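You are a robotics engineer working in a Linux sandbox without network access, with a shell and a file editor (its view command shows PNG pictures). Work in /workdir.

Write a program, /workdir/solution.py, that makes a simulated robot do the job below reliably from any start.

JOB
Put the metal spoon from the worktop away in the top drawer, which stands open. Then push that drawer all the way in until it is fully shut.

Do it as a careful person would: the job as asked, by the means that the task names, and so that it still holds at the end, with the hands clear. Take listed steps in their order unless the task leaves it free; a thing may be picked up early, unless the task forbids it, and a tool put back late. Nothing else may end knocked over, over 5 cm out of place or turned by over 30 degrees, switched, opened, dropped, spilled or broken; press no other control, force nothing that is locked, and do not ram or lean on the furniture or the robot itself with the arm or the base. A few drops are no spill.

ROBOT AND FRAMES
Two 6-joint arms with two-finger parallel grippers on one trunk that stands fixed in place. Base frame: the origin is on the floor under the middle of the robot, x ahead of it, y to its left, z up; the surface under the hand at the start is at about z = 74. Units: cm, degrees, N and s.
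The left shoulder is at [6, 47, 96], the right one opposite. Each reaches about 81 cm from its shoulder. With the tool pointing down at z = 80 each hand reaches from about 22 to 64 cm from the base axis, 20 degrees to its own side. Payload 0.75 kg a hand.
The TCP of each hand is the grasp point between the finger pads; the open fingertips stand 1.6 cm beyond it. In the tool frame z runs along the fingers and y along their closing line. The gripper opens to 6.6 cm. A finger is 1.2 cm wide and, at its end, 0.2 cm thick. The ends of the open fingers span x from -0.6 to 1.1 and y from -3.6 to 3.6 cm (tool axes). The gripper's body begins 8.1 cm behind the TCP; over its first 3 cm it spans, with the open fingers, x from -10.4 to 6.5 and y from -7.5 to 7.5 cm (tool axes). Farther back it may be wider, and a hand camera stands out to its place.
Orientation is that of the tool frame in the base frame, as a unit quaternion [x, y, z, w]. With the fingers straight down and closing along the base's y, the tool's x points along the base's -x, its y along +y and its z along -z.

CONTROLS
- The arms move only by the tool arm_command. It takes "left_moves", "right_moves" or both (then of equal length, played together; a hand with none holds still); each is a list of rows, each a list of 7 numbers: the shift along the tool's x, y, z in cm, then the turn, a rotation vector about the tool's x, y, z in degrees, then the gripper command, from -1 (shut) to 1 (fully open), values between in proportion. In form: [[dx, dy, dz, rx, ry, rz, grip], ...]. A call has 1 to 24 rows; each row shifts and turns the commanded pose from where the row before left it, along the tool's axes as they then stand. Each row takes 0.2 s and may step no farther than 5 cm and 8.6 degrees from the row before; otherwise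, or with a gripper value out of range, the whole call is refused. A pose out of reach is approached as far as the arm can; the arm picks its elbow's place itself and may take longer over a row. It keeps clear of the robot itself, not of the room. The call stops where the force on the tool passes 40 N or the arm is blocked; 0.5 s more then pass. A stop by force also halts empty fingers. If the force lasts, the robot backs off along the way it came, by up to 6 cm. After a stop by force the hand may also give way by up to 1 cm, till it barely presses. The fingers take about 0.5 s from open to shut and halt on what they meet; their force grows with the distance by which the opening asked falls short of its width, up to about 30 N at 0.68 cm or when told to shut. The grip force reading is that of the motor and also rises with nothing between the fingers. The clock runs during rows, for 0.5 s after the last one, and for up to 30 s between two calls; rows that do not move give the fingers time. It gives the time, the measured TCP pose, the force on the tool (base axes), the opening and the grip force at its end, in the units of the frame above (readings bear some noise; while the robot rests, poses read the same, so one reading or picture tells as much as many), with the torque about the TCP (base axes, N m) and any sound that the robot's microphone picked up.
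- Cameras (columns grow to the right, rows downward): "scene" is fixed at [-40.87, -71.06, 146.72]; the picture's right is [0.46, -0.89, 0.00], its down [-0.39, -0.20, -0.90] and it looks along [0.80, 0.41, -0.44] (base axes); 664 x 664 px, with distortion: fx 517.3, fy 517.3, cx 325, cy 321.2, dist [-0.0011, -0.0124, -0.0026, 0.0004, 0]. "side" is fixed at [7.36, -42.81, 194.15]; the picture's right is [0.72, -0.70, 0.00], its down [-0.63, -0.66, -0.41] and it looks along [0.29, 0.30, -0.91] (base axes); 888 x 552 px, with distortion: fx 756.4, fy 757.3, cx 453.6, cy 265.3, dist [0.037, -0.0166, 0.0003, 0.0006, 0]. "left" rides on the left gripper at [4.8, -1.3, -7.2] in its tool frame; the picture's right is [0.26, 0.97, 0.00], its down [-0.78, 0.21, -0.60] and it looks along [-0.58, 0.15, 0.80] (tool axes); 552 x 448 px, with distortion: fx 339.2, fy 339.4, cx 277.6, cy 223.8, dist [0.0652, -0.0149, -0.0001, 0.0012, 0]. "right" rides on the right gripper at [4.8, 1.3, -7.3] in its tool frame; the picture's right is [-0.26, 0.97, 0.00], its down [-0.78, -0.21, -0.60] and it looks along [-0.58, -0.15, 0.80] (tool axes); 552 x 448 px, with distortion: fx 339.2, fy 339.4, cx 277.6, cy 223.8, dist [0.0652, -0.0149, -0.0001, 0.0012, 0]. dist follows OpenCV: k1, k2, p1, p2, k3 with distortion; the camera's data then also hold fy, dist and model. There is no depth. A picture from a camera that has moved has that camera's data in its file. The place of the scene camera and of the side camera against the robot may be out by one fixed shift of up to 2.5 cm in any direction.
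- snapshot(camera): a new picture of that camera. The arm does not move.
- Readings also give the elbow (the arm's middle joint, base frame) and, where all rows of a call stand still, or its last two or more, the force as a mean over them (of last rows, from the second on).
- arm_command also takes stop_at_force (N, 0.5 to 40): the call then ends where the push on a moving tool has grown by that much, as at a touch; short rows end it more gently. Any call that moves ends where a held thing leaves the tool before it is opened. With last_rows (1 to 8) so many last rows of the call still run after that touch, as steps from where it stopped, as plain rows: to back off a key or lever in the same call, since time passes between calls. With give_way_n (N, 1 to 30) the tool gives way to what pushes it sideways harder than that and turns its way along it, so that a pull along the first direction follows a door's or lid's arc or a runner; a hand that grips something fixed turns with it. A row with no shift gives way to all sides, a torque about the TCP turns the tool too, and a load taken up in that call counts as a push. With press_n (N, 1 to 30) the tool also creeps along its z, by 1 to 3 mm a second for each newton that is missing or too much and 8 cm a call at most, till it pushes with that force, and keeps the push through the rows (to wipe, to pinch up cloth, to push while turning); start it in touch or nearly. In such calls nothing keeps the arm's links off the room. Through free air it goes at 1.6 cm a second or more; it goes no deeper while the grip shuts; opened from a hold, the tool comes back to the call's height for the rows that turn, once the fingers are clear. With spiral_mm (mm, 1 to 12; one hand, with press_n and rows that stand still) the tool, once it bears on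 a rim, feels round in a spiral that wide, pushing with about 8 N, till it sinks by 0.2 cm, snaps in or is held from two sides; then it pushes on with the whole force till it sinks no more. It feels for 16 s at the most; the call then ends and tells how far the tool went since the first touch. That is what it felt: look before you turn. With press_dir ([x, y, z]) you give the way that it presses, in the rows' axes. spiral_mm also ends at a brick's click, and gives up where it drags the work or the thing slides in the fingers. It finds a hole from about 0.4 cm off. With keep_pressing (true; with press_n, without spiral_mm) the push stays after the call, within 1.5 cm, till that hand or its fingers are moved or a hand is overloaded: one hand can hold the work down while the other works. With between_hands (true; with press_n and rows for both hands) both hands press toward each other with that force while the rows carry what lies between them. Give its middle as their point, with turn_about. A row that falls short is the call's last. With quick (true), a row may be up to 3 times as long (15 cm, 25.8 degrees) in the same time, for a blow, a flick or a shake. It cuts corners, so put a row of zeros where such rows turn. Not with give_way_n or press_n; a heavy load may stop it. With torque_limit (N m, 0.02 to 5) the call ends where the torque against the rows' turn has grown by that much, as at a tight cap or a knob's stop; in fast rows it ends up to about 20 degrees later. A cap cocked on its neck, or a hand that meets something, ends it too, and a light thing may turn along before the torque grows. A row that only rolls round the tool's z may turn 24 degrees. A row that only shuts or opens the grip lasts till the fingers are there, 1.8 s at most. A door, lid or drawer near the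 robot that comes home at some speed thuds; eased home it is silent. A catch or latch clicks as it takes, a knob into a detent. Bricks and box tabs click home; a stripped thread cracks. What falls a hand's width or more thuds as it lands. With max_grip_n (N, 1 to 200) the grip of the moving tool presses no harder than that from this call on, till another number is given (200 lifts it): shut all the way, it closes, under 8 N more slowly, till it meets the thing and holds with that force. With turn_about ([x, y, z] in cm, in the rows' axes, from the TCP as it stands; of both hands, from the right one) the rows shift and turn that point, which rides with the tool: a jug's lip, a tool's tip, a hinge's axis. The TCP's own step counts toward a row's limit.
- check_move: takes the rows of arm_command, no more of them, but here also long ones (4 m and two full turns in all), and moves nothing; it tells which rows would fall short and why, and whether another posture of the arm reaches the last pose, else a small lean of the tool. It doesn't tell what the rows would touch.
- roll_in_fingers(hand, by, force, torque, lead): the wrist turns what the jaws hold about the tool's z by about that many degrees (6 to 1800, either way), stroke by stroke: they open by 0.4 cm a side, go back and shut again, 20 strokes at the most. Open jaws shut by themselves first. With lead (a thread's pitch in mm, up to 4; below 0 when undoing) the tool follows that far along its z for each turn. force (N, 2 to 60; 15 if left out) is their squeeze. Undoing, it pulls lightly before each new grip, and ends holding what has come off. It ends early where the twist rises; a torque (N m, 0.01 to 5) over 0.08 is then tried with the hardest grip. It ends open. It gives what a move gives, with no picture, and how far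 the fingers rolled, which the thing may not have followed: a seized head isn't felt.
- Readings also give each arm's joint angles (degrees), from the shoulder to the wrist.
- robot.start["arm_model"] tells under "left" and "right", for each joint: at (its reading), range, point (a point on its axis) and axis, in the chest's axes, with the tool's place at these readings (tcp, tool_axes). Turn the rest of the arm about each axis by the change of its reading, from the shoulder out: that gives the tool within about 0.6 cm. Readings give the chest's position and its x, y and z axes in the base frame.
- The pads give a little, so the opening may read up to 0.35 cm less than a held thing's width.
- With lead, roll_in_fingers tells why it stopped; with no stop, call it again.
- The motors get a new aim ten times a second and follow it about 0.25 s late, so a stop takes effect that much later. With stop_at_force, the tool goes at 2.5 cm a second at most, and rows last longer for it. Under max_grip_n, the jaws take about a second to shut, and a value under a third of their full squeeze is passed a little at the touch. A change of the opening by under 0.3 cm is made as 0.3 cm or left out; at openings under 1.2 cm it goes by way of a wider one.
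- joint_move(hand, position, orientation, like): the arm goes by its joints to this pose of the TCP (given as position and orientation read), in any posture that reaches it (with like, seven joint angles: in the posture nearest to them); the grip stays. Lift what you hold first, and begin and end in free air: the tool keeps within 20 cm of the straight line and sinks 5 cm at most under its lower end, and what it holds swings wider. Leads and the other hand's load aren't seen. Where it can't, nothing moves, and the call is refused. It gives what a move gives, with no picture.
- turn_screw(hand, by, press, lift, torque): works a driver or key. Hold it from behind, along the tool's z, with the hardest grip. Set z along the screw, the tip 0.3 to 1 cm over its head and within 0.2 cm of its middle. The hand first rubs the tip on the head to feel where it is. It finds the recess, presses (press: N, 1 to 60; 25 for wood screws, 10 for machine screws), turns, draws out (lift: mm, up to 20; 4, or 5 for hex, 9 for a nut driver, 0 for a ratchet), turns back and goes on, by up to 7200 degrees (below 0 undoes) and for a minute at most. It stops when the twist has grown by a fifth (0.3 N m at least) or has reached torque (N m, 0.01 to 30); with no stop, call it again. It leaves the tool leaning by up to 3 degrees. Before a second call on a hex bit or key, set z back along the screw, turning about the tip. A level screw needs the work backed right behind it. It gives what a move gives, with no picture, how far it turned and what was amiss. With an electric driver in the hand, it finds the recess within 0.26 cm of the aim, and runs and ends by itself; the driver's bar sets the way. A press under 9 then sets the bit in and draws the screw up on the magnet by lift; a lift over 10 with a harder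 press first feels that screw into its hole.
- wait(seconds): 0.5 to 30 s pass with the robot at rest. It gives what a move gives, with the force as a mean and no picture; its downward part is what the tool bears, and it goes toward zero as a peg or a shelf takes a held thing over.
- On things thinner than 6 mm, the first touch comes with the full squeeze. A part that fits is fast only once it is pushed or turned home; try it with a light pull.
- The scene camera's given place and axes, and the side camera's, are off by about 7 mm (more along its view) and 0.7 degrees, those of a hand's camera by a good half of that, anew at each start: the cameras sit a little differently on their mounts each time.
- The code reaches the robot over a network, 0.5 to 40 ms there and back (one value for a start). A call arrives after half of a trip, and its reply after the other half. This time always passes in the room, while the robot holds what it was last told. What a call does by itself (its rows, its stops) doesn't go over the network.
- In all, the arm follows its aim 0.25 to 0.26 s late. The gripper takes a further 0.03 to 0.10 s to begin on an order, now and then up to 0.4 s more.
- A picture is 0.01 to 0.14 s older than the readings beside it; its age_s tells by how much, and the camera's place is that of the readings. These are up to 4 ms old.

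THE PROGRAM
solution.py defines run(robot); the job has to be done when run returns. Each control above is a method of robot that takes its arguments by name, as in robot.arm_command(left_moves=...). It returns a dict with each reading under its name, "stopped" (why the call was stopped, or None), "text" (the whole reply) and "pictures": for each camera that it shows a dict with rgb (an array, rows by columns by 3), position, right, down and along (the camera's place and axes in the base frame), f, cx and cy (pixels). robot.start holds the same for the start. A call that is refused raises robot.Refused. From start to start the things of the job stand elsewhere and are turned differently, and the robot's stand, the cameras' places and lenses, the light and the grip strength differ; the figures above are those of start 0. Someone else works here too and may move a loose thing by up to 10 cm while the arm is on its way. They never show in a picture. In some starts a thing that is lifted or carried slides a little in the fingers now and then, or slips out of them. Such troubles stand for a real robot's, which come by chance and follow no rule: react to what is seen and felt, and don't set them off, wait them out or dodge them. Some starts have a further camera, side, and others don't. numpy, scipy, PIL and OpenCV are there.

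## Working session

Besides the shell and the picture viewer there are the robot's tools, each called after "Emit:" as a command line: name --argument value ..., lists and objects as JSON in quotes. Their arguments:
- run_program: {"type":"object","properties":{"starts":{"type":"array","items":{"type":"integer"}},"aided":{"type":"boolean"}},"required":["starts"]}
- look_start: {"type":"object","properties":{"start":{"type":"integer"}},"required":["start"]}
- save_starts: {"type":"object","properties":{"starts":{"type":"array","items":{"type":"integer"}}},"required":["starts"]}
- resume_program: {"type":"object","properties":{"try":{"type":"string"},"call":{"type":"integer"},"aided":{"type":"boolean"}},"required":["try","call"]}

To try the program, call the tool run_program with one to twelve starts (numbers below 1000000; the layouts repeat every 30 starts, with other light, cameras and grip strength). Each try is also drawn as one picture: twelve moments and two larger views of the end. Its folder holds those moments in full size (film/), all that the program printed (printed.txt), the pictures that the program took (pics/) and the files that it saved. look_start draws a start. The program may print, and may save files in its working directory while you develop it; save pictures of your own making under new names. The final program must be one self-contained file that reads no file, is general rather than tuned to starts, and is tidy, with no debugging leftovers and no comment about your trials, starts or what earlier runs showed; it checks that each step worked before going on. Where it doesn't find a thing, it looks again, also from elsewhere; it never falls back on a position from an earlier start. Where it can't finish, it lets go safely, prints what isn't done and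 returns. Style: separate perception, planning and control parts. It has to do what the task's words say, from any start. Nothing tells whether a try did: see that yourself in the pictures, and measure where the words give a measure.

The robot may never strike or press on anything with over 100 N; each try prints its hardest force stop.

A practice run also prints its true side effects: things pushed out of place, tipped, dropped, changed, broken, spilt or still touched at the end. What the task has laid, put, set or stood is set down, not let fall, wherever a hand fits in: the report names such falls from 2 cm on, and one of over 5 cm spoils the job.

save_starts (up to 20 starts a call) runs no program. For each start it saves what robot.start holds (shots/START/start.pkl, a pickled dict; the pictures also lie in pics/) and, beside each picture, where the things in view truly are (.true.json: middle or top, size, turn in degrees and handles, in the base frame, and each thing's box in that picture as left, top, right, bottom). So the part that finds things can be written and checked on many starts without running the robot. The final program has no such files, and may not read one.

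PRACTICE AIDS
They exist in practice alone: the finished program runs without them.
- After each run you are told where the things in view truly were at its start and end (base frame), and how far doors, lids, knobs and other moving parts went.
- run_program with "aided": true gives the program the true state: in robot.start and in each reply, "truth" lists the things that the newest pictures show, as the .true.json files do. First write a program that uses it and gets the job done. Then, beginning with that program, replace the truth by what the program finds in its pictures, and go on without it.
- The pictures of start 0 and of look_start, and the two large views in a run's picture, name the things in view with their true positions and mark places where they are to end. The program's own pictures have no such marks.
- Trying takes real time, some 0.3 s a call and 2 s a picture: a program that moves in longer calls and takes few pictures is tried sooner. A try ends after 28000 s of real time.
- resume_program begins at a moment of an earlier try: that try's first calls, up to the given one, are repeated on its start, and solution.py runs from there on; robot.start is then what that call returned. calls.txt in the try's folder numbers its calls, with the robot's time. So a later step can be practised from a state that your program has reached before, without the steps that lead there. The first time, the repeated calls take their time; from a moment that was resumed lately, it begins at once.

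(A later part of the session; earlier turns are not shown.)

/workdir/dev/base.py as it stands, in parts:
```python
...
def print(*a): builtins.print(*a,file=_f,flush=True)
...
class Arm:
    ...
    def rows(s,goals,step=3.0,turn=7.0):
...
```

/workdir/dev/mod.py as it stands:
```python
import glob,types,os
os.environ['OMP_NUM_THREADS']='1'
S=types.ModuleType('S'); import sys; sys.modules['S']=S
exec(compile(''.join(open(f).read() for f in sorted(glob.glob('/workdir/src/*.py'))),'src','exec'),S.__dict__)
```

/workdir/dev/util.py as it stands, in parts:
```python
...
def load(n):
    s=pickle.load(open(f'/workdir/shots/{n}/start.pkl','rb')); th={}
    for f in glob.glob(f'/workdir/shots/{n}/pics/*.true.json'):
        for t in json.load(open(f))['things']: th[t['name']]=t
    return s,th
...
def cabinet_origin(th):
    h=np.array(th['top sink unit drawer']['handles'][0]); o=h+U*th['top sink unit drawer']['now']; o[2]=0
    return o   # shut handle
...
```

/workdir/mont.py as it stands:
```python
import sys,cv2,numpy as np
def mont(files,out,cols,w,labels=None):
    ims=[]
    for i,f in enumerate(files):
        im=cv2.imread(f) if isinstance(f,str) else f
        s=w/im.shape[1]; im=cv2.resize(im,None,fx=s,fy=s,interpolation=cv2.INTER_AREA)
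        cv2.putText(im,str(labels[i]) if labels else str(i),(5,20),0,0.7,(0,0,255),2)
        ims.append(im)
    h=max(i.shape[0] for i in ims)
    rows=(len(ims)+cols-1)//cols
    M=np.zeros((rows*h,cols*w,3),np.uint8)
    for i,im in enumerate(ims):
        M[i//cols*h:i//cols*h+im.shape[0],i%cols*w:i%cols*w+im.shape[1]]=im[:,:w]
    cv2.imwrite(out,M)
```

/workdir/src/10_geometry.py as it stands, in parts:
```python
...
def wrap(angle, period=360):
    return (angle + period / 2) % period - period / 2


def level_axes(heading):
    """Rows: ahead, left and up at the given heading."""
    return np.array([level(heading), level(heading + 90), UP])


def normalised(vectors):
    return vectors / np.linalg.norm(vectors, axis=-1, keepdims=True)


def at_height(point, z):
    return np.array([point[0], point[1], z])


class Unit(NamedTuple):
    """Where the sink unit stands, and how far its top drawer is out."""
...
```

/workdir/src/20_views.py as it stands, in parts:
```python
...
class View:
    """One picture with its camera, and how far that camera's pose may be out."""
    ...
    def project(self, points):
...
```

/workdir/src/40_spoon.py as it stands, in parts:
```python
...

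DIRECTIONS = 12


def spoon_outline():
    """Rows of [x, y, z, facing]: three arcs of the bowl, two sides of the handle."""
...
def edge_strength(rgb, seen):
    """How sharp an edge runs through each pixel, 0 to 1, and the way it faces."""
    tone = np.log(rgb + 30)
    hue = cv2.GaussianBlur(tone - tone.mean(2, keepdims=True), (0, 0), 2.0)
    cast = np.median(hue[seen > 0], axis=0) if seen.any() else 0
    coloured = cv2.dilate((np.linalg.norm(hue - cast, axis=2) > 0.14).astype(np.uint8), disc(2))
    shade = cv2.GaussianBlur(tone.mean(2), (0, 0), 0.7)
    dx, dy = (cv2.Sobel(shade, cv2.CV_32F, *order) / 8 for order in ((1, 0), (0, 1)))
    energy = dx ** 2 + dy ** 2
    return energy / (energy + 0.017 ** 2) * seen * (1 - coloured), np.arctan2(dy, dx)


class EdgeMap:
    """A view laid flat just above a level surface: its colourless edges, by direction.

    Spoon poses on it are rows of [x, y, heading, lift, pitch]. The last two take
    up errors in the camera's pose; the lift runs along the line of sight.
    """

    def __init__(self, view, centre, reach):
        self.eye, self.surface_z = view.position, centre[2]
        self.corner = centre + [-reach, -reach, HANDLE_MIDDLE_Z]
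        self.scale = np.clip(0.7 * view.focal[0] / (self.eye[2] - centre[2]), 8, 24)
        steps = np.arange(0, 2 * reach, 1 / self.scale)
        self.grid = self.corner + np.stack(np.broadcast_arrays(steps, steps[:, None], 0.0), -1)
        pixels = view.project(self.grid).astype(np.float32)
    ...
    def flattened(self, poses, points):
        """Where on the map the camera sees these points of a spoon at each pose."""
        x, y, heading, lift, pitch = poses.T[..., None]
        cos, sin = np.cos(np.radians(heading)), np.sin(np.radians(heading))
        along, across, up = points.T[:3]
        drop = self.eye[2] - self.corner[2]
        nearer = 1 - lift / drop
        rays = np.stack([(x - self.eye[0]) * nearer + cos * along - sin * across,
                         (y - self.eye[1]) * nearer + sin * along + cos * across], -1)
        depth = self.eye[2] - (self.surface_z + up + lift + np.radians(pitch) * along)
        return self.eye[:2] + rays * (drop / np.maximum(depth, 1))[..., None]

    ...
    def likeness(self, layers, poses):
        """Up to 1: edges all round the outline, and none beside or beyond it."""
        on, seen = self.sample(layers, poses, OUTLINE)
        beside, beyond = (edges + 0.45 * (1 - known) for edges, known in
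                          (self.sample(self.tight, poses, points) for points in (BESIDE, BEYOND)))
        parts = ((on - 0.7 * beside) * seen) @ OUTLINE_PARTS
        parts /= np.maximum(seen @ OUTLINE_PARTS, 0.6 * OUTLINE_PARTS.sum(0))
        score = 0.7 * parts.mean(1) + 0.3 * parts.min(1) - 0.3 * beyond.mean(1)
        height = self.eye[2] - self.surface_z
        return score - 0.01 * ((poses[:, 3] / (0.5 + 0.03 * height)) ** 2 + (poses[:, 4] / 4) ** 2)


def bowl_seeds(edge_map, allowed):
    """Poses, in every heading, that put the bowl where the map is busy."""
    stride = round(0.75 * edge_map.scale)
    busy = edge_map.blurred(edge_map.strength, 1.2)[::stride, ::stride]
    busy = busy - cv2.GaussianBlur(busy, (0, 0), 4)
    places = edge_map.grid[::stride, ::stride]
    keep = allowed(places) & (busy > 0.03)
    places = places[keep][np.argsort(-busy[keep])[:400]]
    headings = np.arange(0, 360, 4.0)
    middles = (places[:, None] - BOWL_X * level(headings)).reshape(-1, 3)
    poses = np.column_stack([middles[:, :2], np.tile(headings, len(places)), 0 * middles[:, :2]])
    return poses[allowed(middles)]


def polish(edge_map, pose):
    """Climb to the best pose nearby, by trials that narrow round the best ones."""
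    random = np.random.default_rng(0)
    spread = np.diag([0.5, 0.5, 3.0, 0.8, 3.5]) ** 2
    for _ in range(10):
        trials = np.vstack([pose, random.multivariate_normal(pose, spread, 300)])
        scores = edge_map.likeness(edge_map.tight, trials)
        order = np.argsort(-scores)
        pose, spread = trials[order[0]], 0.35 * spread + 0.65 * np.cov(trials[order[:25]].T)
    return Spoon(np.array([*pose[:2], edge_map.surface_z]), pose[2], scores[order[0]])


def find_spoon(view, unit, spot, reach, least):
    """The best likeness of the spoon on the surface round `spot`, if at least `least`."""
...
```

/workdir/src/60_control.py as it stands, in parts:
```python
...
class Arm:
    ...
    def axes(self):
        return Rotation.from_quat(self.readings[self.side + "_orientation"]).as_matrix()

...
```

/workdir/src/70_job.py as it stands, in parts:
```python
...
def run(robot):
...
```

```bash
cd /workdir/runs; cut -c1-215 007_start0/trace.txt
```

```text
locate_unit.move             t=2.4 p=[23.88, 29.14, 111.99] h=-45 ln=0 F=[ 8. -8.  5.] w=6.59 q7=0 dr=32.0 sp=[49.6, -40.2, 91.9],140.0,0 
locate_unit.travel.move      t=6.9 p=[29.98, -22.78, 118.33] h=45 ln=1 F=[ -9. -11. -15.] w=6.59 q7=0 dr=32.0 sp=[49.6, -40.2, 91.9],140.0,0 
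    [4] find_unit [ 58.7  -16.29   0.  ] -44.9 32.0 support=1796 ratio=0.82
    [5] find_spoon [ 50.92 -40.45  91.  ] 141 score=0.60
approach.travel.move         t=12.5 p=[56.22, -44.79, 108.89] h=140 ln=8 F=[-23.  -0. -12.] w=6.59 q7=-138 dr=32.0 sp=[49.6, -40.2, 91.9],140.0,0 
    [6] find_spoon [ 49.99 -39.47  91.  ] 143 score=0.59
pick_up.approach.move        t=15.0 p=[52.88, -41.49, 99.68] h=143 ln=2 F=[22.  2.  3.] w=6.59 q7=-137 dr=32.0 sp=[49.6, -40.2, 91.9],140.0,0 
    [7] find_spoon [ 50.12 -39.61  91.  ] 140 score=0.61
pick_up.approach.move        t=17.1 p=[49.34, -38.95, 96.57] h=140 ln=0 F=[19.  2.  3.] w=4.29 q7=-129 dr=32.0 sp=[48.1, -45.3, 91.9],148.0,16 
    [8] find_spoon None
travel.rise.move             t=18.8 p=[49.1, -38.93, 100.03] h=140 ln=0 F=[ -0.   1. -10.] w=6.59 q7=-129 dr=32.0 sp=[47.9, -45.6, 91.9],147.0,14 
look_at.travel.move          t=23.1 p=[37.21, -41.15, 118.15] h=11 ln=1 F=[ 1. -0. -9.] w=6.59 q7=-0 dr=32.0 sp=[47.9, -45.6, 91.9],147.0,14 
    [9] find_spoon [ 48.01 -45.38  91.  ] 147 score=0.81
approach.travel.move         t=28.5 p=[53.52, -49.34, 110.37] h=147 ln=2 F=[-25.   1. -14.] w=6.59 q7=-150 dr=32.0 sp=[47.9, -45.6, 91.9],147.0,14 
    [10] find_spoon [ 48.62 -44.95  91.  ] 147 score=0.74
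pick_up.approach.move        t=31.0 p=[51.45, -46.75, 99.66] h=147 ln=2 F=[22. -1.  4.] w=6.59 q7=-146 dr=32.0 sp=[47.9, -45.6, 91.9],147.0,14 
    [11] find_spoon [ 48.35 -45.08  91.  ] 148 score=0.66
pick_up.approach.move        t=33.1 p=[47.52, -44.57, 96.59] h=148 ln=0 F=[17.  0.  2.] w=4.29 q7=-145 dr=32.0 sp=[47.9, -45.6, 91.9],147.0,14 
    [12] find_spoon [ 47.62 -45.    91.  ] 144 score=0.58
pick_up.approach.move        t=34.5 p=[46.85, -44.48, 96.51] h=144 ln=0 F=[18.  0.  2.] w=4.29 q7=-141 dr=32.0 sp=[47.9, -45.6, 91.9],147.0,14 
    [13] find_spoon [ 47.7  -45.06  91.  ] 145 score=0.58
pick_up.press                t=37.2 p=[46.79, -44.38, 95.1] h=144 ln=1 F=[8. 0. 4.] w=4.29 q7=-140 dr=32.0 sp=[47.9, -45.6, 91.9],147.0,14 
pick_up.press                t=39.3 p=[46.87, -44.34, 93.46] h=144 ln=2 F=[2. 0. 6.] w=4.29 q7=-140 dr=32.0 sp=[47.9, -45.6, 91.9],147.0,14 
pick_up.press                t=41.4 p=[46.88, -44.36, 92.65] h=144 ln=2 F=[ 0. -0.  8.] w=4.25 q7=-140 dr=32.0 sp=[47.9, -45.6, 91.9],147.0,14 
pick_up.press                t=43.6 p=[46.86, -44.37, 92.65] h=144 ln=2 F=[ 2. -1.  8.] w=4.25 q7=-140 dr=32.0 sp=[47.9, -45.6, 91.9],147.0,14 
    [14] find_spoon [ 45.61 -43.38  91.  ] 141 score=0.40
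travel.rise.move             t=46.1 p=[46.68, -44.33, 98.61] h=144 ln=2 F=[-0. -1. -8.] w=6.59 q7=-140 dr=32.0 sp=[47.9, -45.6, 91.9],147.0,14 
look_at.travel.move          t=50.8 p=[34.9, -45.11, 118.27] h=4 ln=0 F=[ 2. -0. -8.] w=6.59 q7=-0 dr=32.0 sp=[47.9, -45.6, 91.9],147.0,14 
    [15] find_spoon [ 48.31 -45.33  91.  ] 148 score=0.77
approach.travel.move         t=56.2 p=[53.93, -49.17, 110.32] h=147 ln=3 F=[-23.   3. -14.] w=6.59 q7=-150 dr=32.0 sp=[47.9, -45.6, 91.9],147.0,14 
    [16] find_spoon [ 48.55 -44.9   91.  ] 147 score=0.74
pick_up.approach.move        t=58.8 p=[51.28, -46.83, 99.78] h=148 ln=2 F=[21. -0.  4.] w=6.59 q7=-148 dr=32.0 sp=[47.9, -45.6, 91.9],147.0,14 
    [17] find_spoon [ 48.17 -45.06  91.  ] 147 score=0.67
pick_up.approach.move        t=61.0 p=[47.43, -44.36, 96.67] h=147 ln=0 F=[17.  1.  2.] w=4.29 q7=-143 dr=32.0 sp=[47.9, -45.6, 91.9],147.0,14 
    [18] find_spoon [ 47.65 -45.02  91.  ] 144 score=0.56
pick_up.press                t=63.8 p=[47.4, -44.32, 95.23] h=147 ln=2 F=[ 8. -0.  4.] w=4.29 q7=-143 dr=32.0 sp=[47.9, -45.6, 91.9],147.0,14 
pick_up.press                t=65.9 p=[47.43, -44.3, 93.43] h=147 ln=2 F=[ 3. -1.  6.] w=4.29 q7=-143 dr=32.0 sp=[47.9, -45.6, 91.9],147.0,14 
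pick_up.press                t=68.1 p=[47.49, -44.32, 92.63] h=147 ln=3 F=[-3. -1.  5.] w=4.25 q7=-143 dr=32.0 sp=[47.9, -45.6, 91.9],147.0,14 
pick_up.press                t=70.2 p=[47.49, -44.32, 92.63] h=147 ln=3 F=[-3. -1.  7.] w=4.25 q7=-143 dr=32.0 sp=[47.9, -45.6, 91.9],147.0,14 
    [19] find_spoon [ 46.18 -43.92  91.  ] 141 score=0.44
travel.rise.move             t=72.8 p=[47.43, -44.38, 98.73] h=147 ln=2 F=[-3. -0. -9.] w=6.55 q7=-143 dr=32.0 sp=[47.9, -45.6, 91.9],147.0,14 
look_at.travel.move          t=77.5 p=[35.32, -45.06, 118.13] h=4 ln=0 F=[ 0.  0. -9.] w=6.55 q7=-0 dr=32.0 sp=[47.9, -45.6, 91.9],147.0,14 
    [20] find_spoon [ 48.3 -45.3  91. ] 148 score=0.76
approach.travel.move         t=83.0 p=[53.96, -49.01, 110.24] h=147 ln=3 F=[-23.   1. -14.] w=6.55 q7=-149 dr=32.0 sp=[47.9, -45.6, 91.9],147.0,14 
    [21] find_spoon [ 49.26 -45.47  91.  ] 147 score=0.72
pick_up.approach.move        t=85.6 p=[52.06, -47.44, 99.74] h=148 ln=2 F=[22. -1.  5.] w=6.55 q7=-148 dr=32.0 sp=[47.9, -45.6, 91.9],147.0,14 
    [22] find_spoon [ 48.26 -45.12  91.  ] 146 score=0.66
pick_up.approach.move        t=88.2 p=[47.42, -44.47, 96.69] h=146 ln=0 F=[17.  1.  1.] w=4.37 q7=-143 dr=32.0 sp=[47.9, -45.6, 91.9],147.0,14 
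    [23] find_spoon [ 47.71 -45.06  91.  ] 144 score=0.57
pick_up.press                t=91.0 p=[47.41, -44.44, 95.15] h=147 ln=1 F=[ 9. -0.  4.] w=4.37 q7=-143 dr=32.0 sp=[47.9, -45.6, 91.9],147.0,14 
pick_up.press                t=93.1 p=[47.57, -44.42, 93.46] h=146 ln=2 F=[ 2. -1.  7.] w=4.37 q7=-143 dr=32.0 sp=[47.9, -45.6, 91.9],147.0,14 
pick_up.press                t=95.2 p=[47.56, -44.41, 92.63] h=146 ln=2 F=[-1. -1.  8.] w=4.29 q7=-143 dr=32.0 sp=[47.9, -45.6, 91.9],147.0,14 
pick_up.press                t=97.4 p=[47.55, -44.42, 92.64] h=146 ln=2 F=[ 1. -0.  9.] w=4.33 q7=-143 dr=32.0 sp=[47.9, -45.6, 91.9],147.0,14 
    [24] find_spoon [ 46.2  -43.89  91.  ] 141 score=0.44
travel.rise.move             t=100.0 p=[47.4, -44.47, 98.55] h=146 ln=2 F=[ 0. -0. -8.] w=6.59 q7=-143 dr=32.0 sp=[47.9, -45.6, 91.9],147.0,14 
look_at.travel.move          t=104.7 p=[35.35, -45.13, 118.24] h=4 ln=1 F=[ 0.  0. -8.] w=6.59 q7=-0 dr=32.0 sp=[47.9, -45.6, 91.9],147.0,14 
    [25] find_spoon [ 48.35 -45.45  91.  ] 148 score=0.76
approach.travel.move         t=110.3 p=[54.05, -49.09, 110.28] h=147 ln=3 F=[-23.   1. -14.] w=6.59 q7=-150 dr=32.0 sp=[47.9, -45.6, 91.9],147.0,14 
    [26] find_spoon [ 48.87 -45.24  91.  ] 148 score=0.73
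pick_up.approach.move        t=112.9 p=[51.64, -47.14, 99.72] h=148 ln=2 F=[22. -1.  4.] w=6.59 q7=-148 dr=32.0 sp=[47.9, -45.6, 91.9],147.0,14 
    [27] find_spoon [ 48.22 -45.04  91.  ] 147 score=0.66
pick_up.approach.move        t=115.3 p=[47.52, -44.41, 96.6] h=147 ln=0 F=[18.  0.  2.] w=4.29 q7=-143 dr=32.0 sp=[47.9, -45.6, 91.9],147.0,14 
    [28] find_spoon [ 47.4  -44.86  91.  ] 146 score=0.55
pick_up.approach.move        t=116.7 p=[46.54, -44.38, 96.54] h=146 ln=0 F=[17.  1.  2.] w=4.29 q7=-142 dr=32.0 sp=[47.9, -45.6, 91.9],147.0,14 
    [29] find_spoon [ 47.83 -45.12  91.  ] 145 score=0.58
pick_up.press                t=119.5 p=[46.53, -44.32, 95.2] h=146 ln=1 F=[ 9. -1.  5.] w=4.29 q7=-142 dr=32.0 sp=[47.9, -45.6, 91.9],147.0,14 
pick_up.press                t=121.6 p=[46.6, -44.3, 93.48] h=146 ln=2 F=[ 3. -0.  6.] w=4.29 q7=-142 dr=32.0 sp=[47.9, -45.6, 91.9],147.0,14 
pick_up.press                t=123.8 p=[46.65, -44.29, 92.62] h=146 ln=2 F=[ 1. -1.  8.] w=4.25 q7=-142 dr=32.0 sp=[47.9, -45.6, 91.9],147.0,14 
pick_up.press                t=125.9 p=[46.64, -44.29, 92.62] h=146 ln=2 F=[-4. -1.  9.] w=4.25 q7=-142 dr=32.0 sp=[47.9, -45.6, 91.9],147.0,14 
    [30] find_spoon [ 46.39 -44.08  91.  ] 141 score=0.40
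pick_up.ease                 t=127.5 p=[46.61, -44.3, 92.64] h=146 ln=2 F=[-1. -1.  1.] w=4.29 q7=-142 dr=32.0 sp=[47.9, -45.6, 91.9],147.0,14 
pick_up.set_opening          t=128.9 p=[46.6, -44.27, 92.64] h=146 ln=2 F=[-2.  0.  2.] w=0.3 q7=-142 dr=32.0 sp=[48.1, -45.3, 91.9],148.0,7 
pick_up.rise.move            t=130.6 p=[46.53, -44.22, 98.92] h=146 ln=2 F=[ 1.  0. -9.] w=0.3 q7=-142 dr=32.0 sp=[47.9, -45.3, 98.1],148.0,10 
lay_in_drawer.move           t=135.9 p=[45.46, -16.14, 100.93] h=45 ln=2 F=[-17. -15.  -8.] w=0.3 q7=-7 dr=32.0 sp=[44.4, -17.7, 100.1],47.0,4 
lay_in_drawer.move           t=136.9 p=[43.75, -12.75, 100.62] h=45 ln=2 F=[-17. -17.  -9.] w=0.3 q7=-3 dr=32.0 sp=[42.8, -14.3, 99.8],47.0,4 
lay_in_drawer.move           t=140.0 p=[43.69, -12.36, 82.88] h=45 ln=0 F=[2. 3. 5.] w=0.3 q7=-2 dr=32.0 sp=[42.6, -13.9, 82.1],47.0,5 
lay_in_drawer.set_down.press t=142.1 p=[43.78, -12.31, 80.39] h=45 ln=0 F=[2. 3. 5.] w=0.3 q7=-2 dr=32.0 sp=[42.7, -13.8, 79.6],47.0,5 
lay_in_drawer.set_down.press t=144.3 p=[43.83, -12.28, 78.37] h=45 ln=1 F=[ 2.  2. 13.] w=0.3 q7=-2 dr=32.0 sp=[42.7, -13.8, 77.6],47.0,5 
lay_in_drawer.set_down.press t=146.4 p=[43.86, -12.28, 78.37] h=45 ln=1 F=[ 3.  3. 11.] w=0.3 q7=-2 dr=32.0 sp=[42.8, -13.8, 77.6],47.0,5 
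lay_in_drawer.set_down.ease  t=147.2 p=[43.86, -12.28, 78.38] h=45 ln=1 F=[3. 2. 6.] w=0.3 q7=-2 dr=32.0 sp=[42.8, -13.8, 77.6],47.0,5 
lay_in_drawer.set_down.set_opening t=148.5 p=[44.18, -12.66, 78.41] h=45 ln=1 F=[8. 4. 5.] w=2.96 q7=-2 dr=32.26 sp=[42.5, -13.6, 77.6],47.0,0 
travel.rise.move             t=152.0 p=[43.77, -12.37, 98.69] h=45 ln=2 F=[-6. -5. -8.] w=6.59 q7=-3 dr=33.22 sp=[41.7, -12.7, 77.6],47.0,14 
look_at.travel.move          t=153.6 p=[35.44, -20.64, 104.1] h=42 ln=0 F=[12. 11.  6.] w=6.59 q7=-0 dr=33.22 sp=[41.7, -12.7, 77.6],47.0,14 
    [31] find_spoon [ 42.04 -11.51  76.8 ] 47 score=0.65
shut_drawer.travel.move      t=157.8 p=[23.74, -2.11, 83.74] h=45 ln=26 F=[0. 4. 5.] w=0.0 q7=40 dr=33.22 sp=[41.7, -12.7, 77.6],47.0,14 
shut_drawer.move             t=163.1 p=[38.56, -17.14, 82.07] h=45 ln=48 F=[-2.  4.  2.] w=0.0 q7=42 dr=15.72 sp=[54.1, -25.1, 77.6],47.0,14 
shut_drawer.move             t=165.9 p=[45.74, -24.37, 82.18] h=45 ln=64 F=[-2.  6.  4.] w=0.0 q7=49 dr=5.49 sp=[61.3, -32.3, 77.6],47.0,14 
shut_drawer.press            t=168.0 p=[46.2, -24.87, 82.17] h=45 ln=65 F=[-1.  8.  4.] w=0.0 q7=49 dr=4.84 sp=[61.8, -32.8, 77.6],47.0,14 
shut_drawer.press            t=170.1 p=[46.58, -25.24, 82.16] h=45 ln=65 F=[-2.  7.  3.] w=0.0 q7=49 dr=4.28 sp=[62.2, -33.2, 77.6],47.0,14 
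shut_drawer.press            t=172.3 p=[47.0, -25.58, 82.11] h=45 ln=65 F=[-1.  8.  4.] w=0.0 q7=48 dr=3.74 sp=[62.5, -33.6, 77.6],47.0,14 
shut_drawer.press            t=174.4 p=[47.37, -25.95, 82.07] h=46 ln=65 F=[-2.  6.  3.] w=0.0 q7=48 dr=3.22 sp=[62.9, -33.9, 77.6],47.0,14 
shut_drawer.press            t=176.6 p=[47.77, -26.35, 82.04] h=46 ln=65 F=[-2.  7.  2.] w=0.0 q7=48 dr=2.66 sp=[63.3, -34.3, 77.6],47.0,14 
shut_drawer.press            t=178.7 p=[48.15, -26.73, 82.02] h=46 ln=65 F=[-2.  6.  2.] w=0.0 q7=48 dr=2.13 sp=[63.7, -34.7, 77.6],47.0,14 
shut_drawer.press            t=180.8 p=[48.97, -27.83, 81.95] h=45 ln=65 F=[ 3.  6. -1.] w=0.0 q7=48 dr=0.0 sp=[65.7, -36.7, 77.7],47.0,17  heard: click
shut_drawer.press            t=183.0 p=[49.6, -28.29, 81.85] h=45 ln=65 F=[-3.  9.  3.] w=0.0 q7=48 dr=-0.0 sp=[65.7, -36.7, 77.7],47.0,17 
shut_drawer.press            t=185.1 p=[49.6, -28.29, 81.84] h=45 ln=65 F=[-6.  4.  3.] w=0.0 q7=48 dr=-0.0 sp=[65.7, -36.7, 77.7],47.0,17 
shut_drawer.move             t=186.8 p=[42.06, -21.84, 81.06] h=45 ln=59 F=[ 0. -3. -9.] w=0.0 q7=46 dr=-0.0 sp=[65.7, -36.7, 77.7],47.0,17 
shut_drawer.move             t=191.2 p=[30.1, -9.15, 104.58] h=-25 ln=1 F=[-1. -1. -8.] w=0.0 q7=83 dr=-0.0 sp=[65.7, -36.7, 77.7],47.0,17 
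```

```bash
cd /workdir/runs; cut -c1-215 007_start42/trace.txt
```

```text
locate_unit.move             t=2.0 p=[23.63, 29.52, 112.38] h=-44 ln=1 F=[2. 1. 8.] w=6.59 q7=1 dr=32.0 sp=[40.5, -45.9, 91.9],-60.0,0 
locate_unit.travel.move      t=4.2 p=[29.94, -23.13, 119.03] h=45 ln=0 F=[-5. -5. -7.] w=6.59 q7=0 dr=32.0 sp=[40.5, -45.9, 91.9],-60.0,0 
    [4] find_unit [ 58.64 -15.02   0.  ] -45.2 30.5 support=1363 ratio=0.79
    [5] find_spoon [ 41.67 -45.75  91.  ] -58 score=0.69
approach.travel.move         t=9.6 p=[38.07, -39.38, 108.94] h=-57 ln=1 F=[7. 2. 8.] w=6.59 q7=70 dr=32.0 sp=[40.5, -45.9, 91.9],-60.0,0 
    [6] find_spoon [ 40.39 -46.    91.  ] -60 score=0.68
pick_up.approach.move        t=11.8 p=[38.92, -43.5, 101.45] h=-60 ln=1 F=[2. 1. 7.] w=6.59 q7=66 dr=32.0 sp=[40.5, -45.9, 91.9],-60.0,0 
    [7] find_spoon [ 40.39 -46.11  91.  ] -60 score=0.71
pick_up.approach.move        t=14.2 p=[40.95, -47.01, 96.43] h=-60 ln=0 F=[-0.  0.  6.] w=4.3 q7=60 dr=32.0 sp=[40.5, -45.9, 91.9],-60.0,0 
    [8] find_spoon [ 40.56 -46.66  91.  ] -60 score=0.57
pick_up.press                t=16.9 p=[40.94, -47.08, 94.67] h=-60 ln=0 F=[ 2. -0.  6.] w=4.3 q7=60 dr=32.0 sp=[40.5, -45.9, 91.9],-60.0,0 
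pick_up.press                t=19.0 p=[41.02, -47.08, 92.91] h=-60 ln=0 F=[ 3. -1.  6.] w=4.3 q7=60 dr=32.0 sp=[40.5, -45.9, 91.9],-60.0,0 
pick_up.press                t=21.1 p=[40.99, -47.07, 92.61] h=-60 ln=0 F=[-2.  1.  6.] w=4.26 q7=60 dr=32.0 sp=[40.5, -45.9, 91.9],-60.0,0 
pick_up.press                t=23.2 p=[40.99, -47.08, 92.61] h=-60 ln=0 F=[ 0. -1.  8.] w=4.26 q7=60 dr=32.0 sp=[40.5, -45.9, 91.9],-60.0,0 
    [9] find_spoon [ 40.39 -46.27  91.  ] -58 score=0.42
pick_up.ease                 t=24.6 p=[40.95, -47.08, 92.63] h=-60 ln=0 F=[-4.  1. -1.] w=4.33 q7=60 dr=32.0 sp=[40.5, -45.9, 91.9],-60.0,0 
pick_up.set_opening          t=25.9 p=[40.86, -47.07, 92.65] h=-60 ln=0 F=[-4. -0.  0.] w=0.38 q7=60 dr=32.0 sp=[40.4, -46.0, 91.9],-59.0,9 
pick_up.rise.move            t=27.7 p=[40.75, -47.05, 99.12] h=-60 ln=2 F=[-0.  1. -9.] w=0.38 q7=60 dr=32.0 sp=[40.2, -45.9, 98.4],-59.0,7 
lay_in_drawer.move           t=33.1 p=[46.89, -17.06, 100.94] h=44 ln=2 F=[-18. -15.  -7.] w=0.38 q7=-8 dr=32.0 sp=[46.1, -18.1, 100.2],46.0,10 
lay_in_drawer.move           t=34.2 p=[44.49, -12.0, 100.59] h=45 ln=2 F=[-19. -18.  -9.] w=0.38 q7=-2 dr=32.0 sp=[43.8, -13.1, 99.9],46.0,10 
lay_in_drawer.move           t=37.3 p=[44.34, -11.52, 82.73] h=45 ln=1 F=[3. 4. 5.] w=0.38 q7=-2 dr=32.0 sp=[43.6, -12.6, 82.1],45.0,11 
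lay_in_drawer.set_down.press t=39.4 p=[44.34, -11.53, 80.28] h=45 ln=1 F=[3. 4. 4.] w=0.38 q7=-2 dr=32.0 sp=[43.6, -12.6, 79.6],45.0,11 
lay_in_drawer.set_down.press t=41.5 p=[44.4, -11.47, 78.28] h=45 ln=1 F=[ 2.  2. 12.] w=0.38 q7=-2 dr=32.0 sp=[43.7, -12.6, 77.6],45.0,11 
lay_in_drawer.set_down.press t=43.6 p=[44.41, -11.45, 78.28] h=45 ln=1 F=[ 3.  2. 10.] w=0.38 q7=-2 dr=32.0 sp=[43.7, -12.6, 77.6],45.0,11 
lay_in_drawer.set_down.ease  t=44.3 p=[44.41, -11.45, 78.29] h=45 ln=1 F=[-0. -0.  4.] w=0.38 q7=-2 dr=32.0 sp=[43.7, -12.6, 77.6],45.0,11 
lay_in_drawer.set_down.set_opening t=46.5 p=[44.41, -11.44, 78.3] h=45 ln=1 F=[-1.  0.  1.] w=2.96 q7=-2 dr=32.0 sp=[43.8, -12.7, 77.7],45.0,17 
travel.rise.move             t=50.0 p=[44.39, -11.49, 98.8] h=45 ln=2 F=[-8. -7. -9.] w=6.57 q7=-2 dr=31.39 sp=[44.2, -13.1, 77.7],45.0,17 
look_at.travel.move          t=51.5 p=[35.77, -19.45, 104.07] h=43 ln=0 F=[12. 12.  6.] w=6.57 q7=-1 dr=31.39 sp=[44.2, -13.1, 77.7],45.0,17 
    [10] find_spoon [ 45.14 -13.79  76.8 ] 42 score=0.67
shut_drawer.travel.move      t=55.6 p=[24.83, -1.72, 83.81] h=44 ln=25 F=[0. 6. 5.] w=0.0 q7=38 dr=31.39 sp=[44.2, -13.1, 77.7],45.0,17 
shut_drawer.move             t=61.1 p=[38.96, -16.11, 82.18] h=45 ln=49 F=[-3.  4.  3.] w=0.0 q7=41 dr=15.7 sp=[55.3, -24.2, 77.7],45.0,17 
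shut_drawer.move             t=63.8 p=[45.78, -22.9, 82.23] h=45 ln=64 F=[-1.  7.  3.] w=0.0 q7=47 dr=5.82 sp=[62.3, -31.2, 77.7],45.0,17 
shut_drawer.press            t=65.9 p=[46.28, -23.38, 82.2] h=45 ln=64 F=[-2.  8.  3.] w=0.0 q7=47 dr=5.12 sp=[62.8, -31.7, 77.7],45.0,17 
shut_drawer.press            t=68.0 p=[46.65, -23.77, 82.14] h=45 ln=64 F=[ 1. 10.  2.] w=0.0 q7=47 dr=4.57 sp=[63.2, -32.0, 77.7],45.0,17 
shut_drawer.press            t=70.2 p=[47.08, -24.22, 82.09] h=45 ln=65 F=[ 1. 11.  1.] w=0.0 q7=47 dr=3.96 sp=[63.6, -32.5, 77.7],45.0,17 
shut_drawer.press            t=72.3 p=[47.47, -24.62, 82.03] h=45 ln=65 F=[ 1. 10. -0.] w=0.0 q7=47 dr=3.42 sp=[64.0, -32.9, 77.7],45.0,17 
shut_drawer.press            t=74.4 p=[47.81, -24.99, 82.0] h=45 ln=64 F=[ 1. 11.  2.] w=0.0 q7=47 dr=2.92 sp=[64.4, -33.2, 77.7],45.0,17 
shut_drawer.press            t=76.5 p=[48.09, -25.27, 81.95] h=45 ln=64 F=[ 0. 10.  1.] w=0.0 q7=46 dr=2.5 sp=[64.6, -33.5, 77.7],45.0,17 
shut_drawer.press            t=78.6 p=[48.46, -25.62, 81.93] h=45 ln=64 F=[1. 9. 0.] w=0.0 q7=46 dr=2.0 sp=[65.0, -33.9, 77.7],45.0,17 
shut_drawer.press            t=80.7 p=[49.63, -27.2, 81.84] h=44 ln=65 F=[ 4.  7. -0.] w=0.0 q7=46 dr=0.0 sp=[66.6, -35.4, 77.7],45.0,17  heard: click
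shut_drawer.press            t=82.8 p=[49.76, -27.18, 81.77] h=45 ln=64 F=[-1.  9.  1.] w=0.0 q7=46 dr=-0.0 sp=[66.6, -35.4, 77.7],45.0,17 
shut_drawer.move             t=84.5 p=[42.21, -20.75, 81.17] h=45 ln=60 F=[-2. -3. -8.] w=0.0 q7=45 dr=-0.0 sp=[66.6, -35.4, 77.7],45.0,17 
shut_drawer.move             t=88.8 p=[30.18, -7.69, 104.35] h=-25 ln=1 F=[-1.  0. -8.] w=0.0 q7=83 dr=-0.0 sp=[66.6, -35.4, 77.7],45.0,17 
```

```bash
cd /workdir/dev; cat > data.py <<'EOF'
from util import *
import os
def items(pattern='00[4-9]*',tags=None,cams=('right',)):
    for d in sorted(glob.glob(f'/workdir/runs/{pattern}/log.pkl')):
        log=pickle.load(open(d,'rb')); run=d.split('/')[-2]
        for i,(tag,r,P) in enumerate(log):
            tag=tag[5:]
            for c,p in P.items():
                th={t['name']:t for t in r.get('truth',[])}
                if tag=='look_again':
                    z=r['right_position'][2]; z-=76.8 if z<91.5 else 91
                    tag='touch' if z<3 else 'low' if z<7.5 else 'mid' if z<13 else 'hover'
                if tag=='look_at': tag='placed' if r['right_position'][2]<110 else 'survey'
                if (tags is None or tag in tags or str(i) in tags) and c in cams:
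                    if p['rgb'].ndim<3: p={**p,'rgb':cv2.imdecode(p['rgb'],1)}
                    yield f'{run[:3]}_{run[9:]}.{i} {tag}',c,p,r,th
EOF
cat > showrun.py <<'EOF'
from data import *
sel=sys.argv[2].split(',') if len(sys.argv)>2 and sys.argv[2]!='all' else None
ims=[];lab=[]
for name,c,p,r,th in items(sys.argv[1],sel,('right','left','scene','side')):
    ims.append(p['rgb'][...,::-1].copy()); lab.append(name[4:]+' '+c)
cols=int(sys.argv[3]) if len(sys.argv)>3 else 6
mont(ims,'/workdir/v/a.png',cols,min(552,1900//cols),lab)
EOF
cat > ts.py <<'EOF'
from data import *
from mod import S
import time
tags=sys.argv[1].split(','); pat=sys.argv[2] if len(sys.argv)>2 else '0*'
if len(sys.argv)>3: exec(sys.argv[3],S.__dict__)
ims=[];lab=[];rows=[];res={}
_pol=S.polish; got=[]
def pol(em,pose):
    best=[-9,None]; lk=em.likeness
    def spy(l,P):
        s=lk(l,P)
        if s.max()>best[0]: best[:]=s.max(),P[s.argmax()]
        return s
    em.likeness=spy; r=_pol(em,pose); del em.likeness; got.append((r,best[1],em)); return r
S.polish=pol
for name,c,p,r,th in items(pat,tags=tags):
    if 'spoon' not in th: continue
    sp=th['spoon']; g=np.array(sp['centre']); z=76.8 if g[2]<85 else 91; tag=name.split()[1]
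    v=S.View(c,p,r); un=S.Unit(cabinet_origin(th)-0.3*U,-45,32); t=time.time(); got.clear()
    S.find_spoon(v,un,S.at_height(g if tag!='survey' else r['right_position']+8*S.normalised(v.axes[2]*[1,1,0]),z),{'survey':28,'placed':28,'low':14,'touch':14}.get(tag,22),0)
    t=time.time()-t; f=sorted(got,key=lambda a:-a[0].score)
    if not f: continue
    em=f[0][2]
    ok=[np.hypot(*(s.middle-g)[:2])<7 and abs(S.wrap(s.heading-sp['yaw']))<16 for s,_,_ in f]
    G=[s for s,o in zip(f,ok) if o]; B=[s for s,o in zip(f,ok) if not o]
    good=G[0][0].score if G else 0; bad=B[0][0].score if B else 0
    P3=lambda q:v.project(np.column_stack([em.flattened(q[None],S.OUTLINE)[0],np.full(len(S.OUTLINE),em.corner[2])]))
    px=P3(np.array([*g[:2],sp['yaw'],0,0])); vis=((px>0)&(px<v.rgb.shape[1::-1])).all(1); vis[vis]=v.unhidden[px[vis,1].astype(int),px[vis,0].astype(int)]
    vis=vis.mean()>(0.65 if tag in('low','touch','mid') else 0.9)
    e=[*(S.level_axes(sp['yaw'])@(G[0][0].middle-g))[:2],S.wrap(G[0][0].heading-sp['yaw']),*G[0][1][3:]] if G and vis else [np.nan]*5
    rows.append((good if vis else 9,bad,t,*e)); res.setdefault(tag,[]).append(rows[-1])
    im=v.rgb[...,::-1].copy(); im[~v.unhidden]=im[~v.unhidden]//2+np.uint8([60,0,60])
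    for L,col in ((B,(0,0,255)),(G,(0,255,0))):
        for s in L[:1]:
            for a in P3(s[1]): cv2.circle(im,tuple(np.rint(a).astype(int).tolist()),2,col,-1)
    ims.append(cv2.resize(im,(400,325),interpolation=cv2.INTER_AREA)); lab.append(f'{name} {good:.2f} {bad:.2f}')
for t,a in res.items():
    a=np.array(a); print(t,len(a),np.sort(a[:,0])[:6],np.median(a[:,0][a[:,0]<9]).round(2),np.sort(a[:,1])[-4:],'t',a[:,2].mean().round(2),'err',np.nanmean(a[:,3:],0),np.nanstd(a[:,3:],0),'maxalong',np.nanmax(abs(a[:,3])).round(1))
A=np.array(rows); order=list(np.argsort(A[:,0])[:10])+list(np.argsort(-A[:,1])[:5])
mont([ims[i] for i in order],'/workdir/v/a.png',5,400,[lab[i][2:] for i in order])
EOF
python ts.py touch,low
```

```text
low 36 [0.52 0.53 0.54 0.54 0.55 0.55] 0.59 [0.29 0.29 0.3  0.34] t 0.61 err [ 0.47 -0.06 -0.15 -0.34 -0.2 ] [0.32 0.33 2.66 0.45 1.93] maxalong 1.4
touch 23 [0.4  0.4  0.42 0.44 0.44 0.44] 0.54 [0.3  0.32 0.34 0.35] t 0.77 err [ 0.82 -0.07 -0.57 -0.73  0.5 ] [0.91 0.32 3.38 0.6  2.65] maxalong 3.1
```

View /workdir/v/a.png

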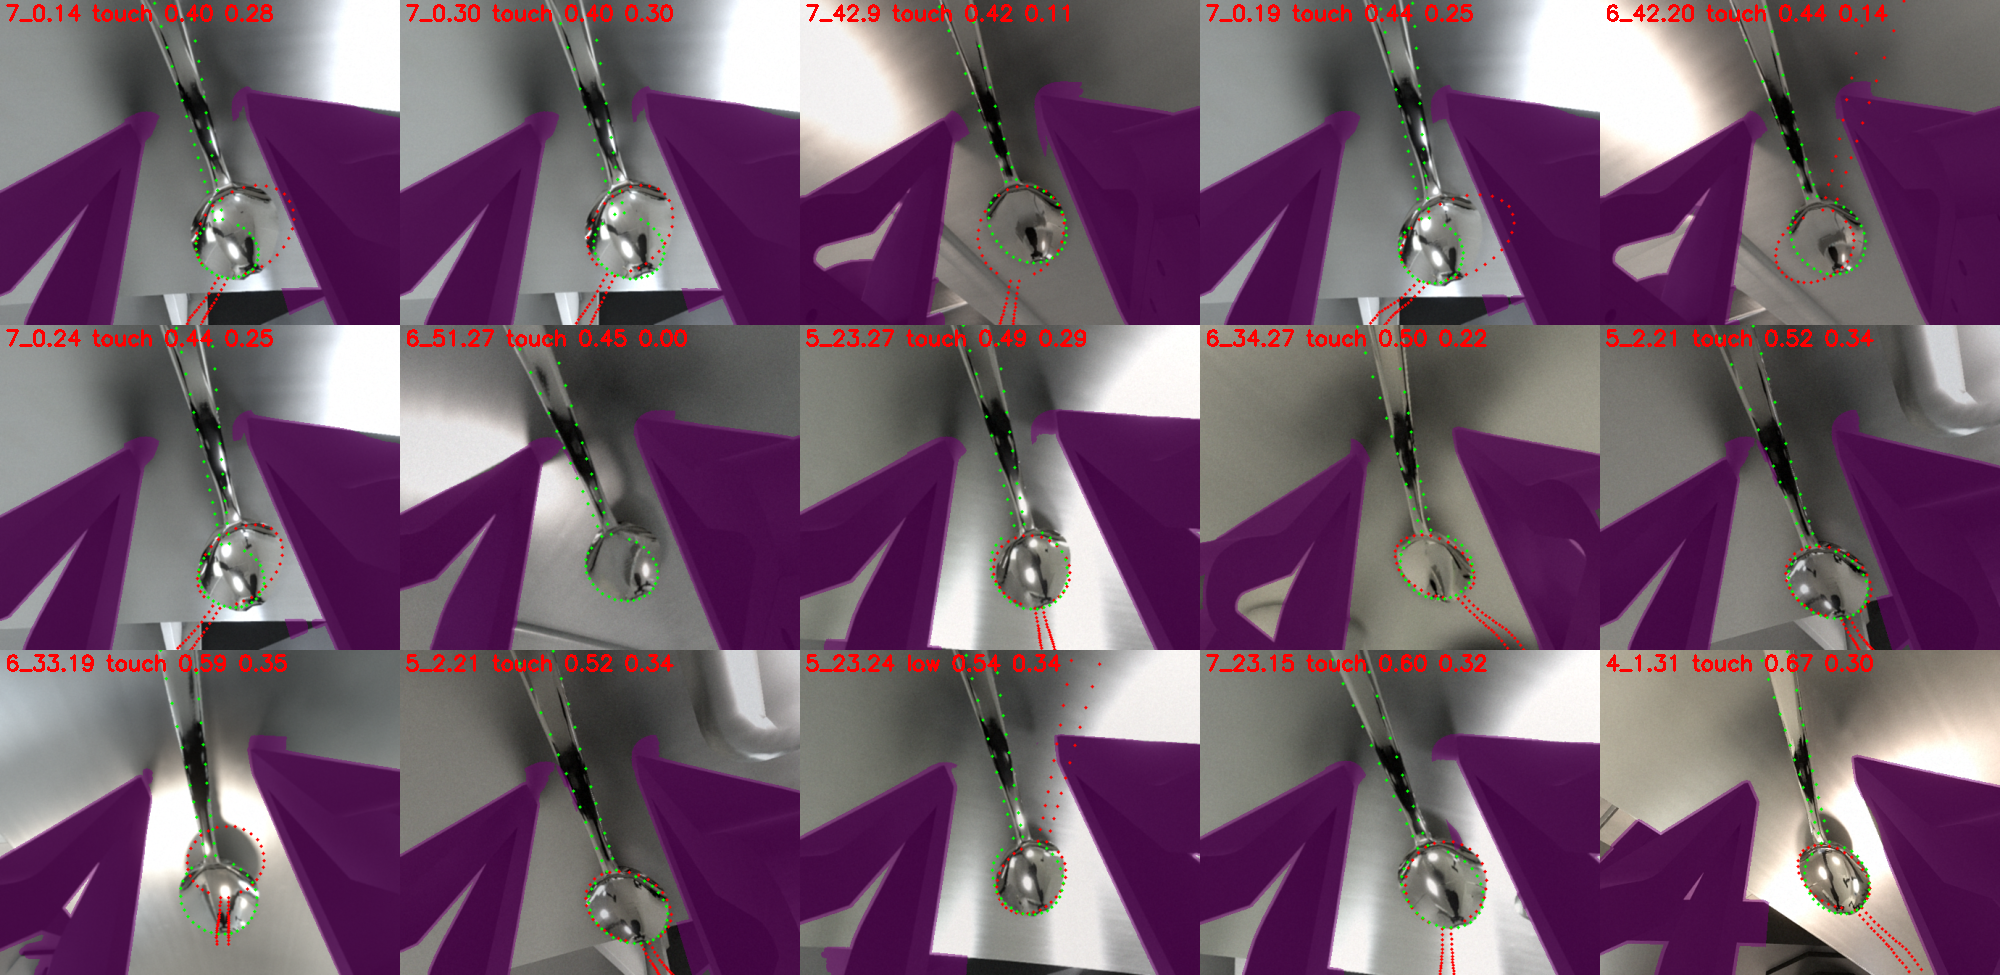

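```bash
cd /workdir; python - <<'EOF'
s=open('src/40_spoon.py').read()
s=s.replace('''    Spoon poses on it are rows of [x, y, heading, lift, pitch]. The last two take
    up errors in the camera's pose; the lift runs along the line of sight.
''','''    Spoon poses on it are rows of [x, y, heading, lift, pitch, roll]. Lift and pitch
    take up errors in the camera's pose; the lift runs along the line of sight.
''')
s=s.replace("x, y, heading, lift, pitch = poses.T[..., None]","x, y, heading, lift, pitch, roll = poses.T[..., None]")
s=s.replace('''        along, across, up = points.T[:3]
''','''        along, across, up = points.T[:3]
        across, up = across - np.radians(roll) * up, up + np.radians(roll) * across
''')
s=s.replace('''        height = self.eye[2] - self.surface_z
        return score - 0.01 * ((poses[:, 3] / (0.5 + 0.03 * height)) ** 2 + (poses[:, 4] / 4) ** 2)
''','''        usual = [LA + LB * (self.eye[2] - self.surface_z), 4, 15]
        return score - 0.01 * ((poses[:, 3:] / usual) ** 2).sum(1)
''')
s=s.replace("poses = np.column_stack([middles[:, :2], np.tile(headings, len(places)), 0 * middles[:, :2]])","poses = np.column_stack([middles[:, :2], np.tile(headings, len(places)), np.zeros_like(middles)])")
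s=s.replace("np.diag([0.5, 0.5, 3.0, 0.8, 3.5])","np.diag([0.5, 0.5, 3.0, 0.6, 3.5, 10.0])")
s=s.replace("DIRECTIONS = 12\n","DIRECTIONS = 12\nLA,LB=0.15,0.035\nSOFT=0.017\n").replace("0.017 ** 2","SOFT ** 2")
open('src/40_spoon.py','w').write(s)
EOF
cd dev; sed -i "s/sp\['yaw'\],0,0\]/sp['yaw'],0,0,0]/; s/\[np.nan\]\*5/[np.nan]*6/" ts.py; (python ts.py touch,low,mid '0*' 'SOFT=0.012' >/tmp/o1 & python ts.py touch,low,mid,hover,survey,placed > /tmp/o2; wait); cat /tmp/o1 /tmp/o2
```

```text
mid 30 [0.53 0.55 0.57 0.57 0.59 0.59] 0.67 [0.4  0.42 0.47 0.54] t 0.89 err [-0.12 -0.14  0.39  0.21  0.6  -2.82] [0.96 0.47 2.25 0.2  2.07 8.47] maxalong 2.3
low 36 [0.5  0.51 0.52 0.54 0.55 0.55] 0.58 [0.32 0.33 0.33 0.39] t 0.65 err [ 0.38 -0.08 -0.18 -0.17 -0.66 -1.61] [0.3  0.38 2.54 0.26 1.9  9.91] maxalong 1.3
touch 23 [0.4  0.42 0.43 0.44 0.45 0.46] 0.52 [0.34 0.37 0.37 0.37] t 0.82 err [ 0.62 -0.07 -0.14 -0.35 -0.17 -0.09] [0.84 0.35 2.85 0.29 2.48 8.7 ] maxalong 3.1
survey 64 [0.47 0.64 0.64 0.65 0.66 0.66] 0.74 [0.39 0.39 0.45 0.53] t 0.53 err [0.42 0.11 0.12 0.42 1.38 0.93] [1.1  0.95 2.15 0.8  2.14 9.67] maxalong 2.5
hover 30 [0.59 0.6  0.62 0.62 0.63 0.63] 0.72 [0.46 0.47 0.48 0.56] t 0.52 err [-0.03 -0.18  0.26  0.07  1.17 -3.47] [0.78 0.71 1.97 0.63 2.15 7.86] maxalong 1.7
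mid 30 [0.55 0.59 0.6  0.61 0.61 0.61] 0.71 [0.4  0.4  0.44 0.56] t 0.77 err [ 0.02 -0.13  0.23  0.1   0.27 -2.21] [0.85 0.47 2.18 0.23 1.74 7.81] maxalong 2.2
low 36 [0.53 0.53 0.55 0.55 0.56 0.57] 0.6 [0.3  0.3  0.31 0.36] t 0.56 err [ 0.45 -0.08 -0.16 -0.22 -0.75 -1.15] [0.31 0.37 2.55 0.28 1.86 8.4 ] maxalong 1.3
touch 23 [0.41 0.43 0.44 0.44 0.44 0.45] 0.54 [0.33 0.34 0.34 0.36] t 0.72 err [ 0.64 -0.07 -0.17 -0.37 -0.2  -0.43] [0.83 0.33 2.86 0.29 2.68 8.39] maxalong 3.1
placed 20 [0.53 0.55 0.62 0.63 0.63 0.63] 0.65 [0.   0.03 0.29 0.31] t 0.6 err [-0.19 -0.23 -0.3   0.39  0.41 -4.66] [1.07 1.07 2.26 0.55 1.32 7.15] maxalong 3.0
```

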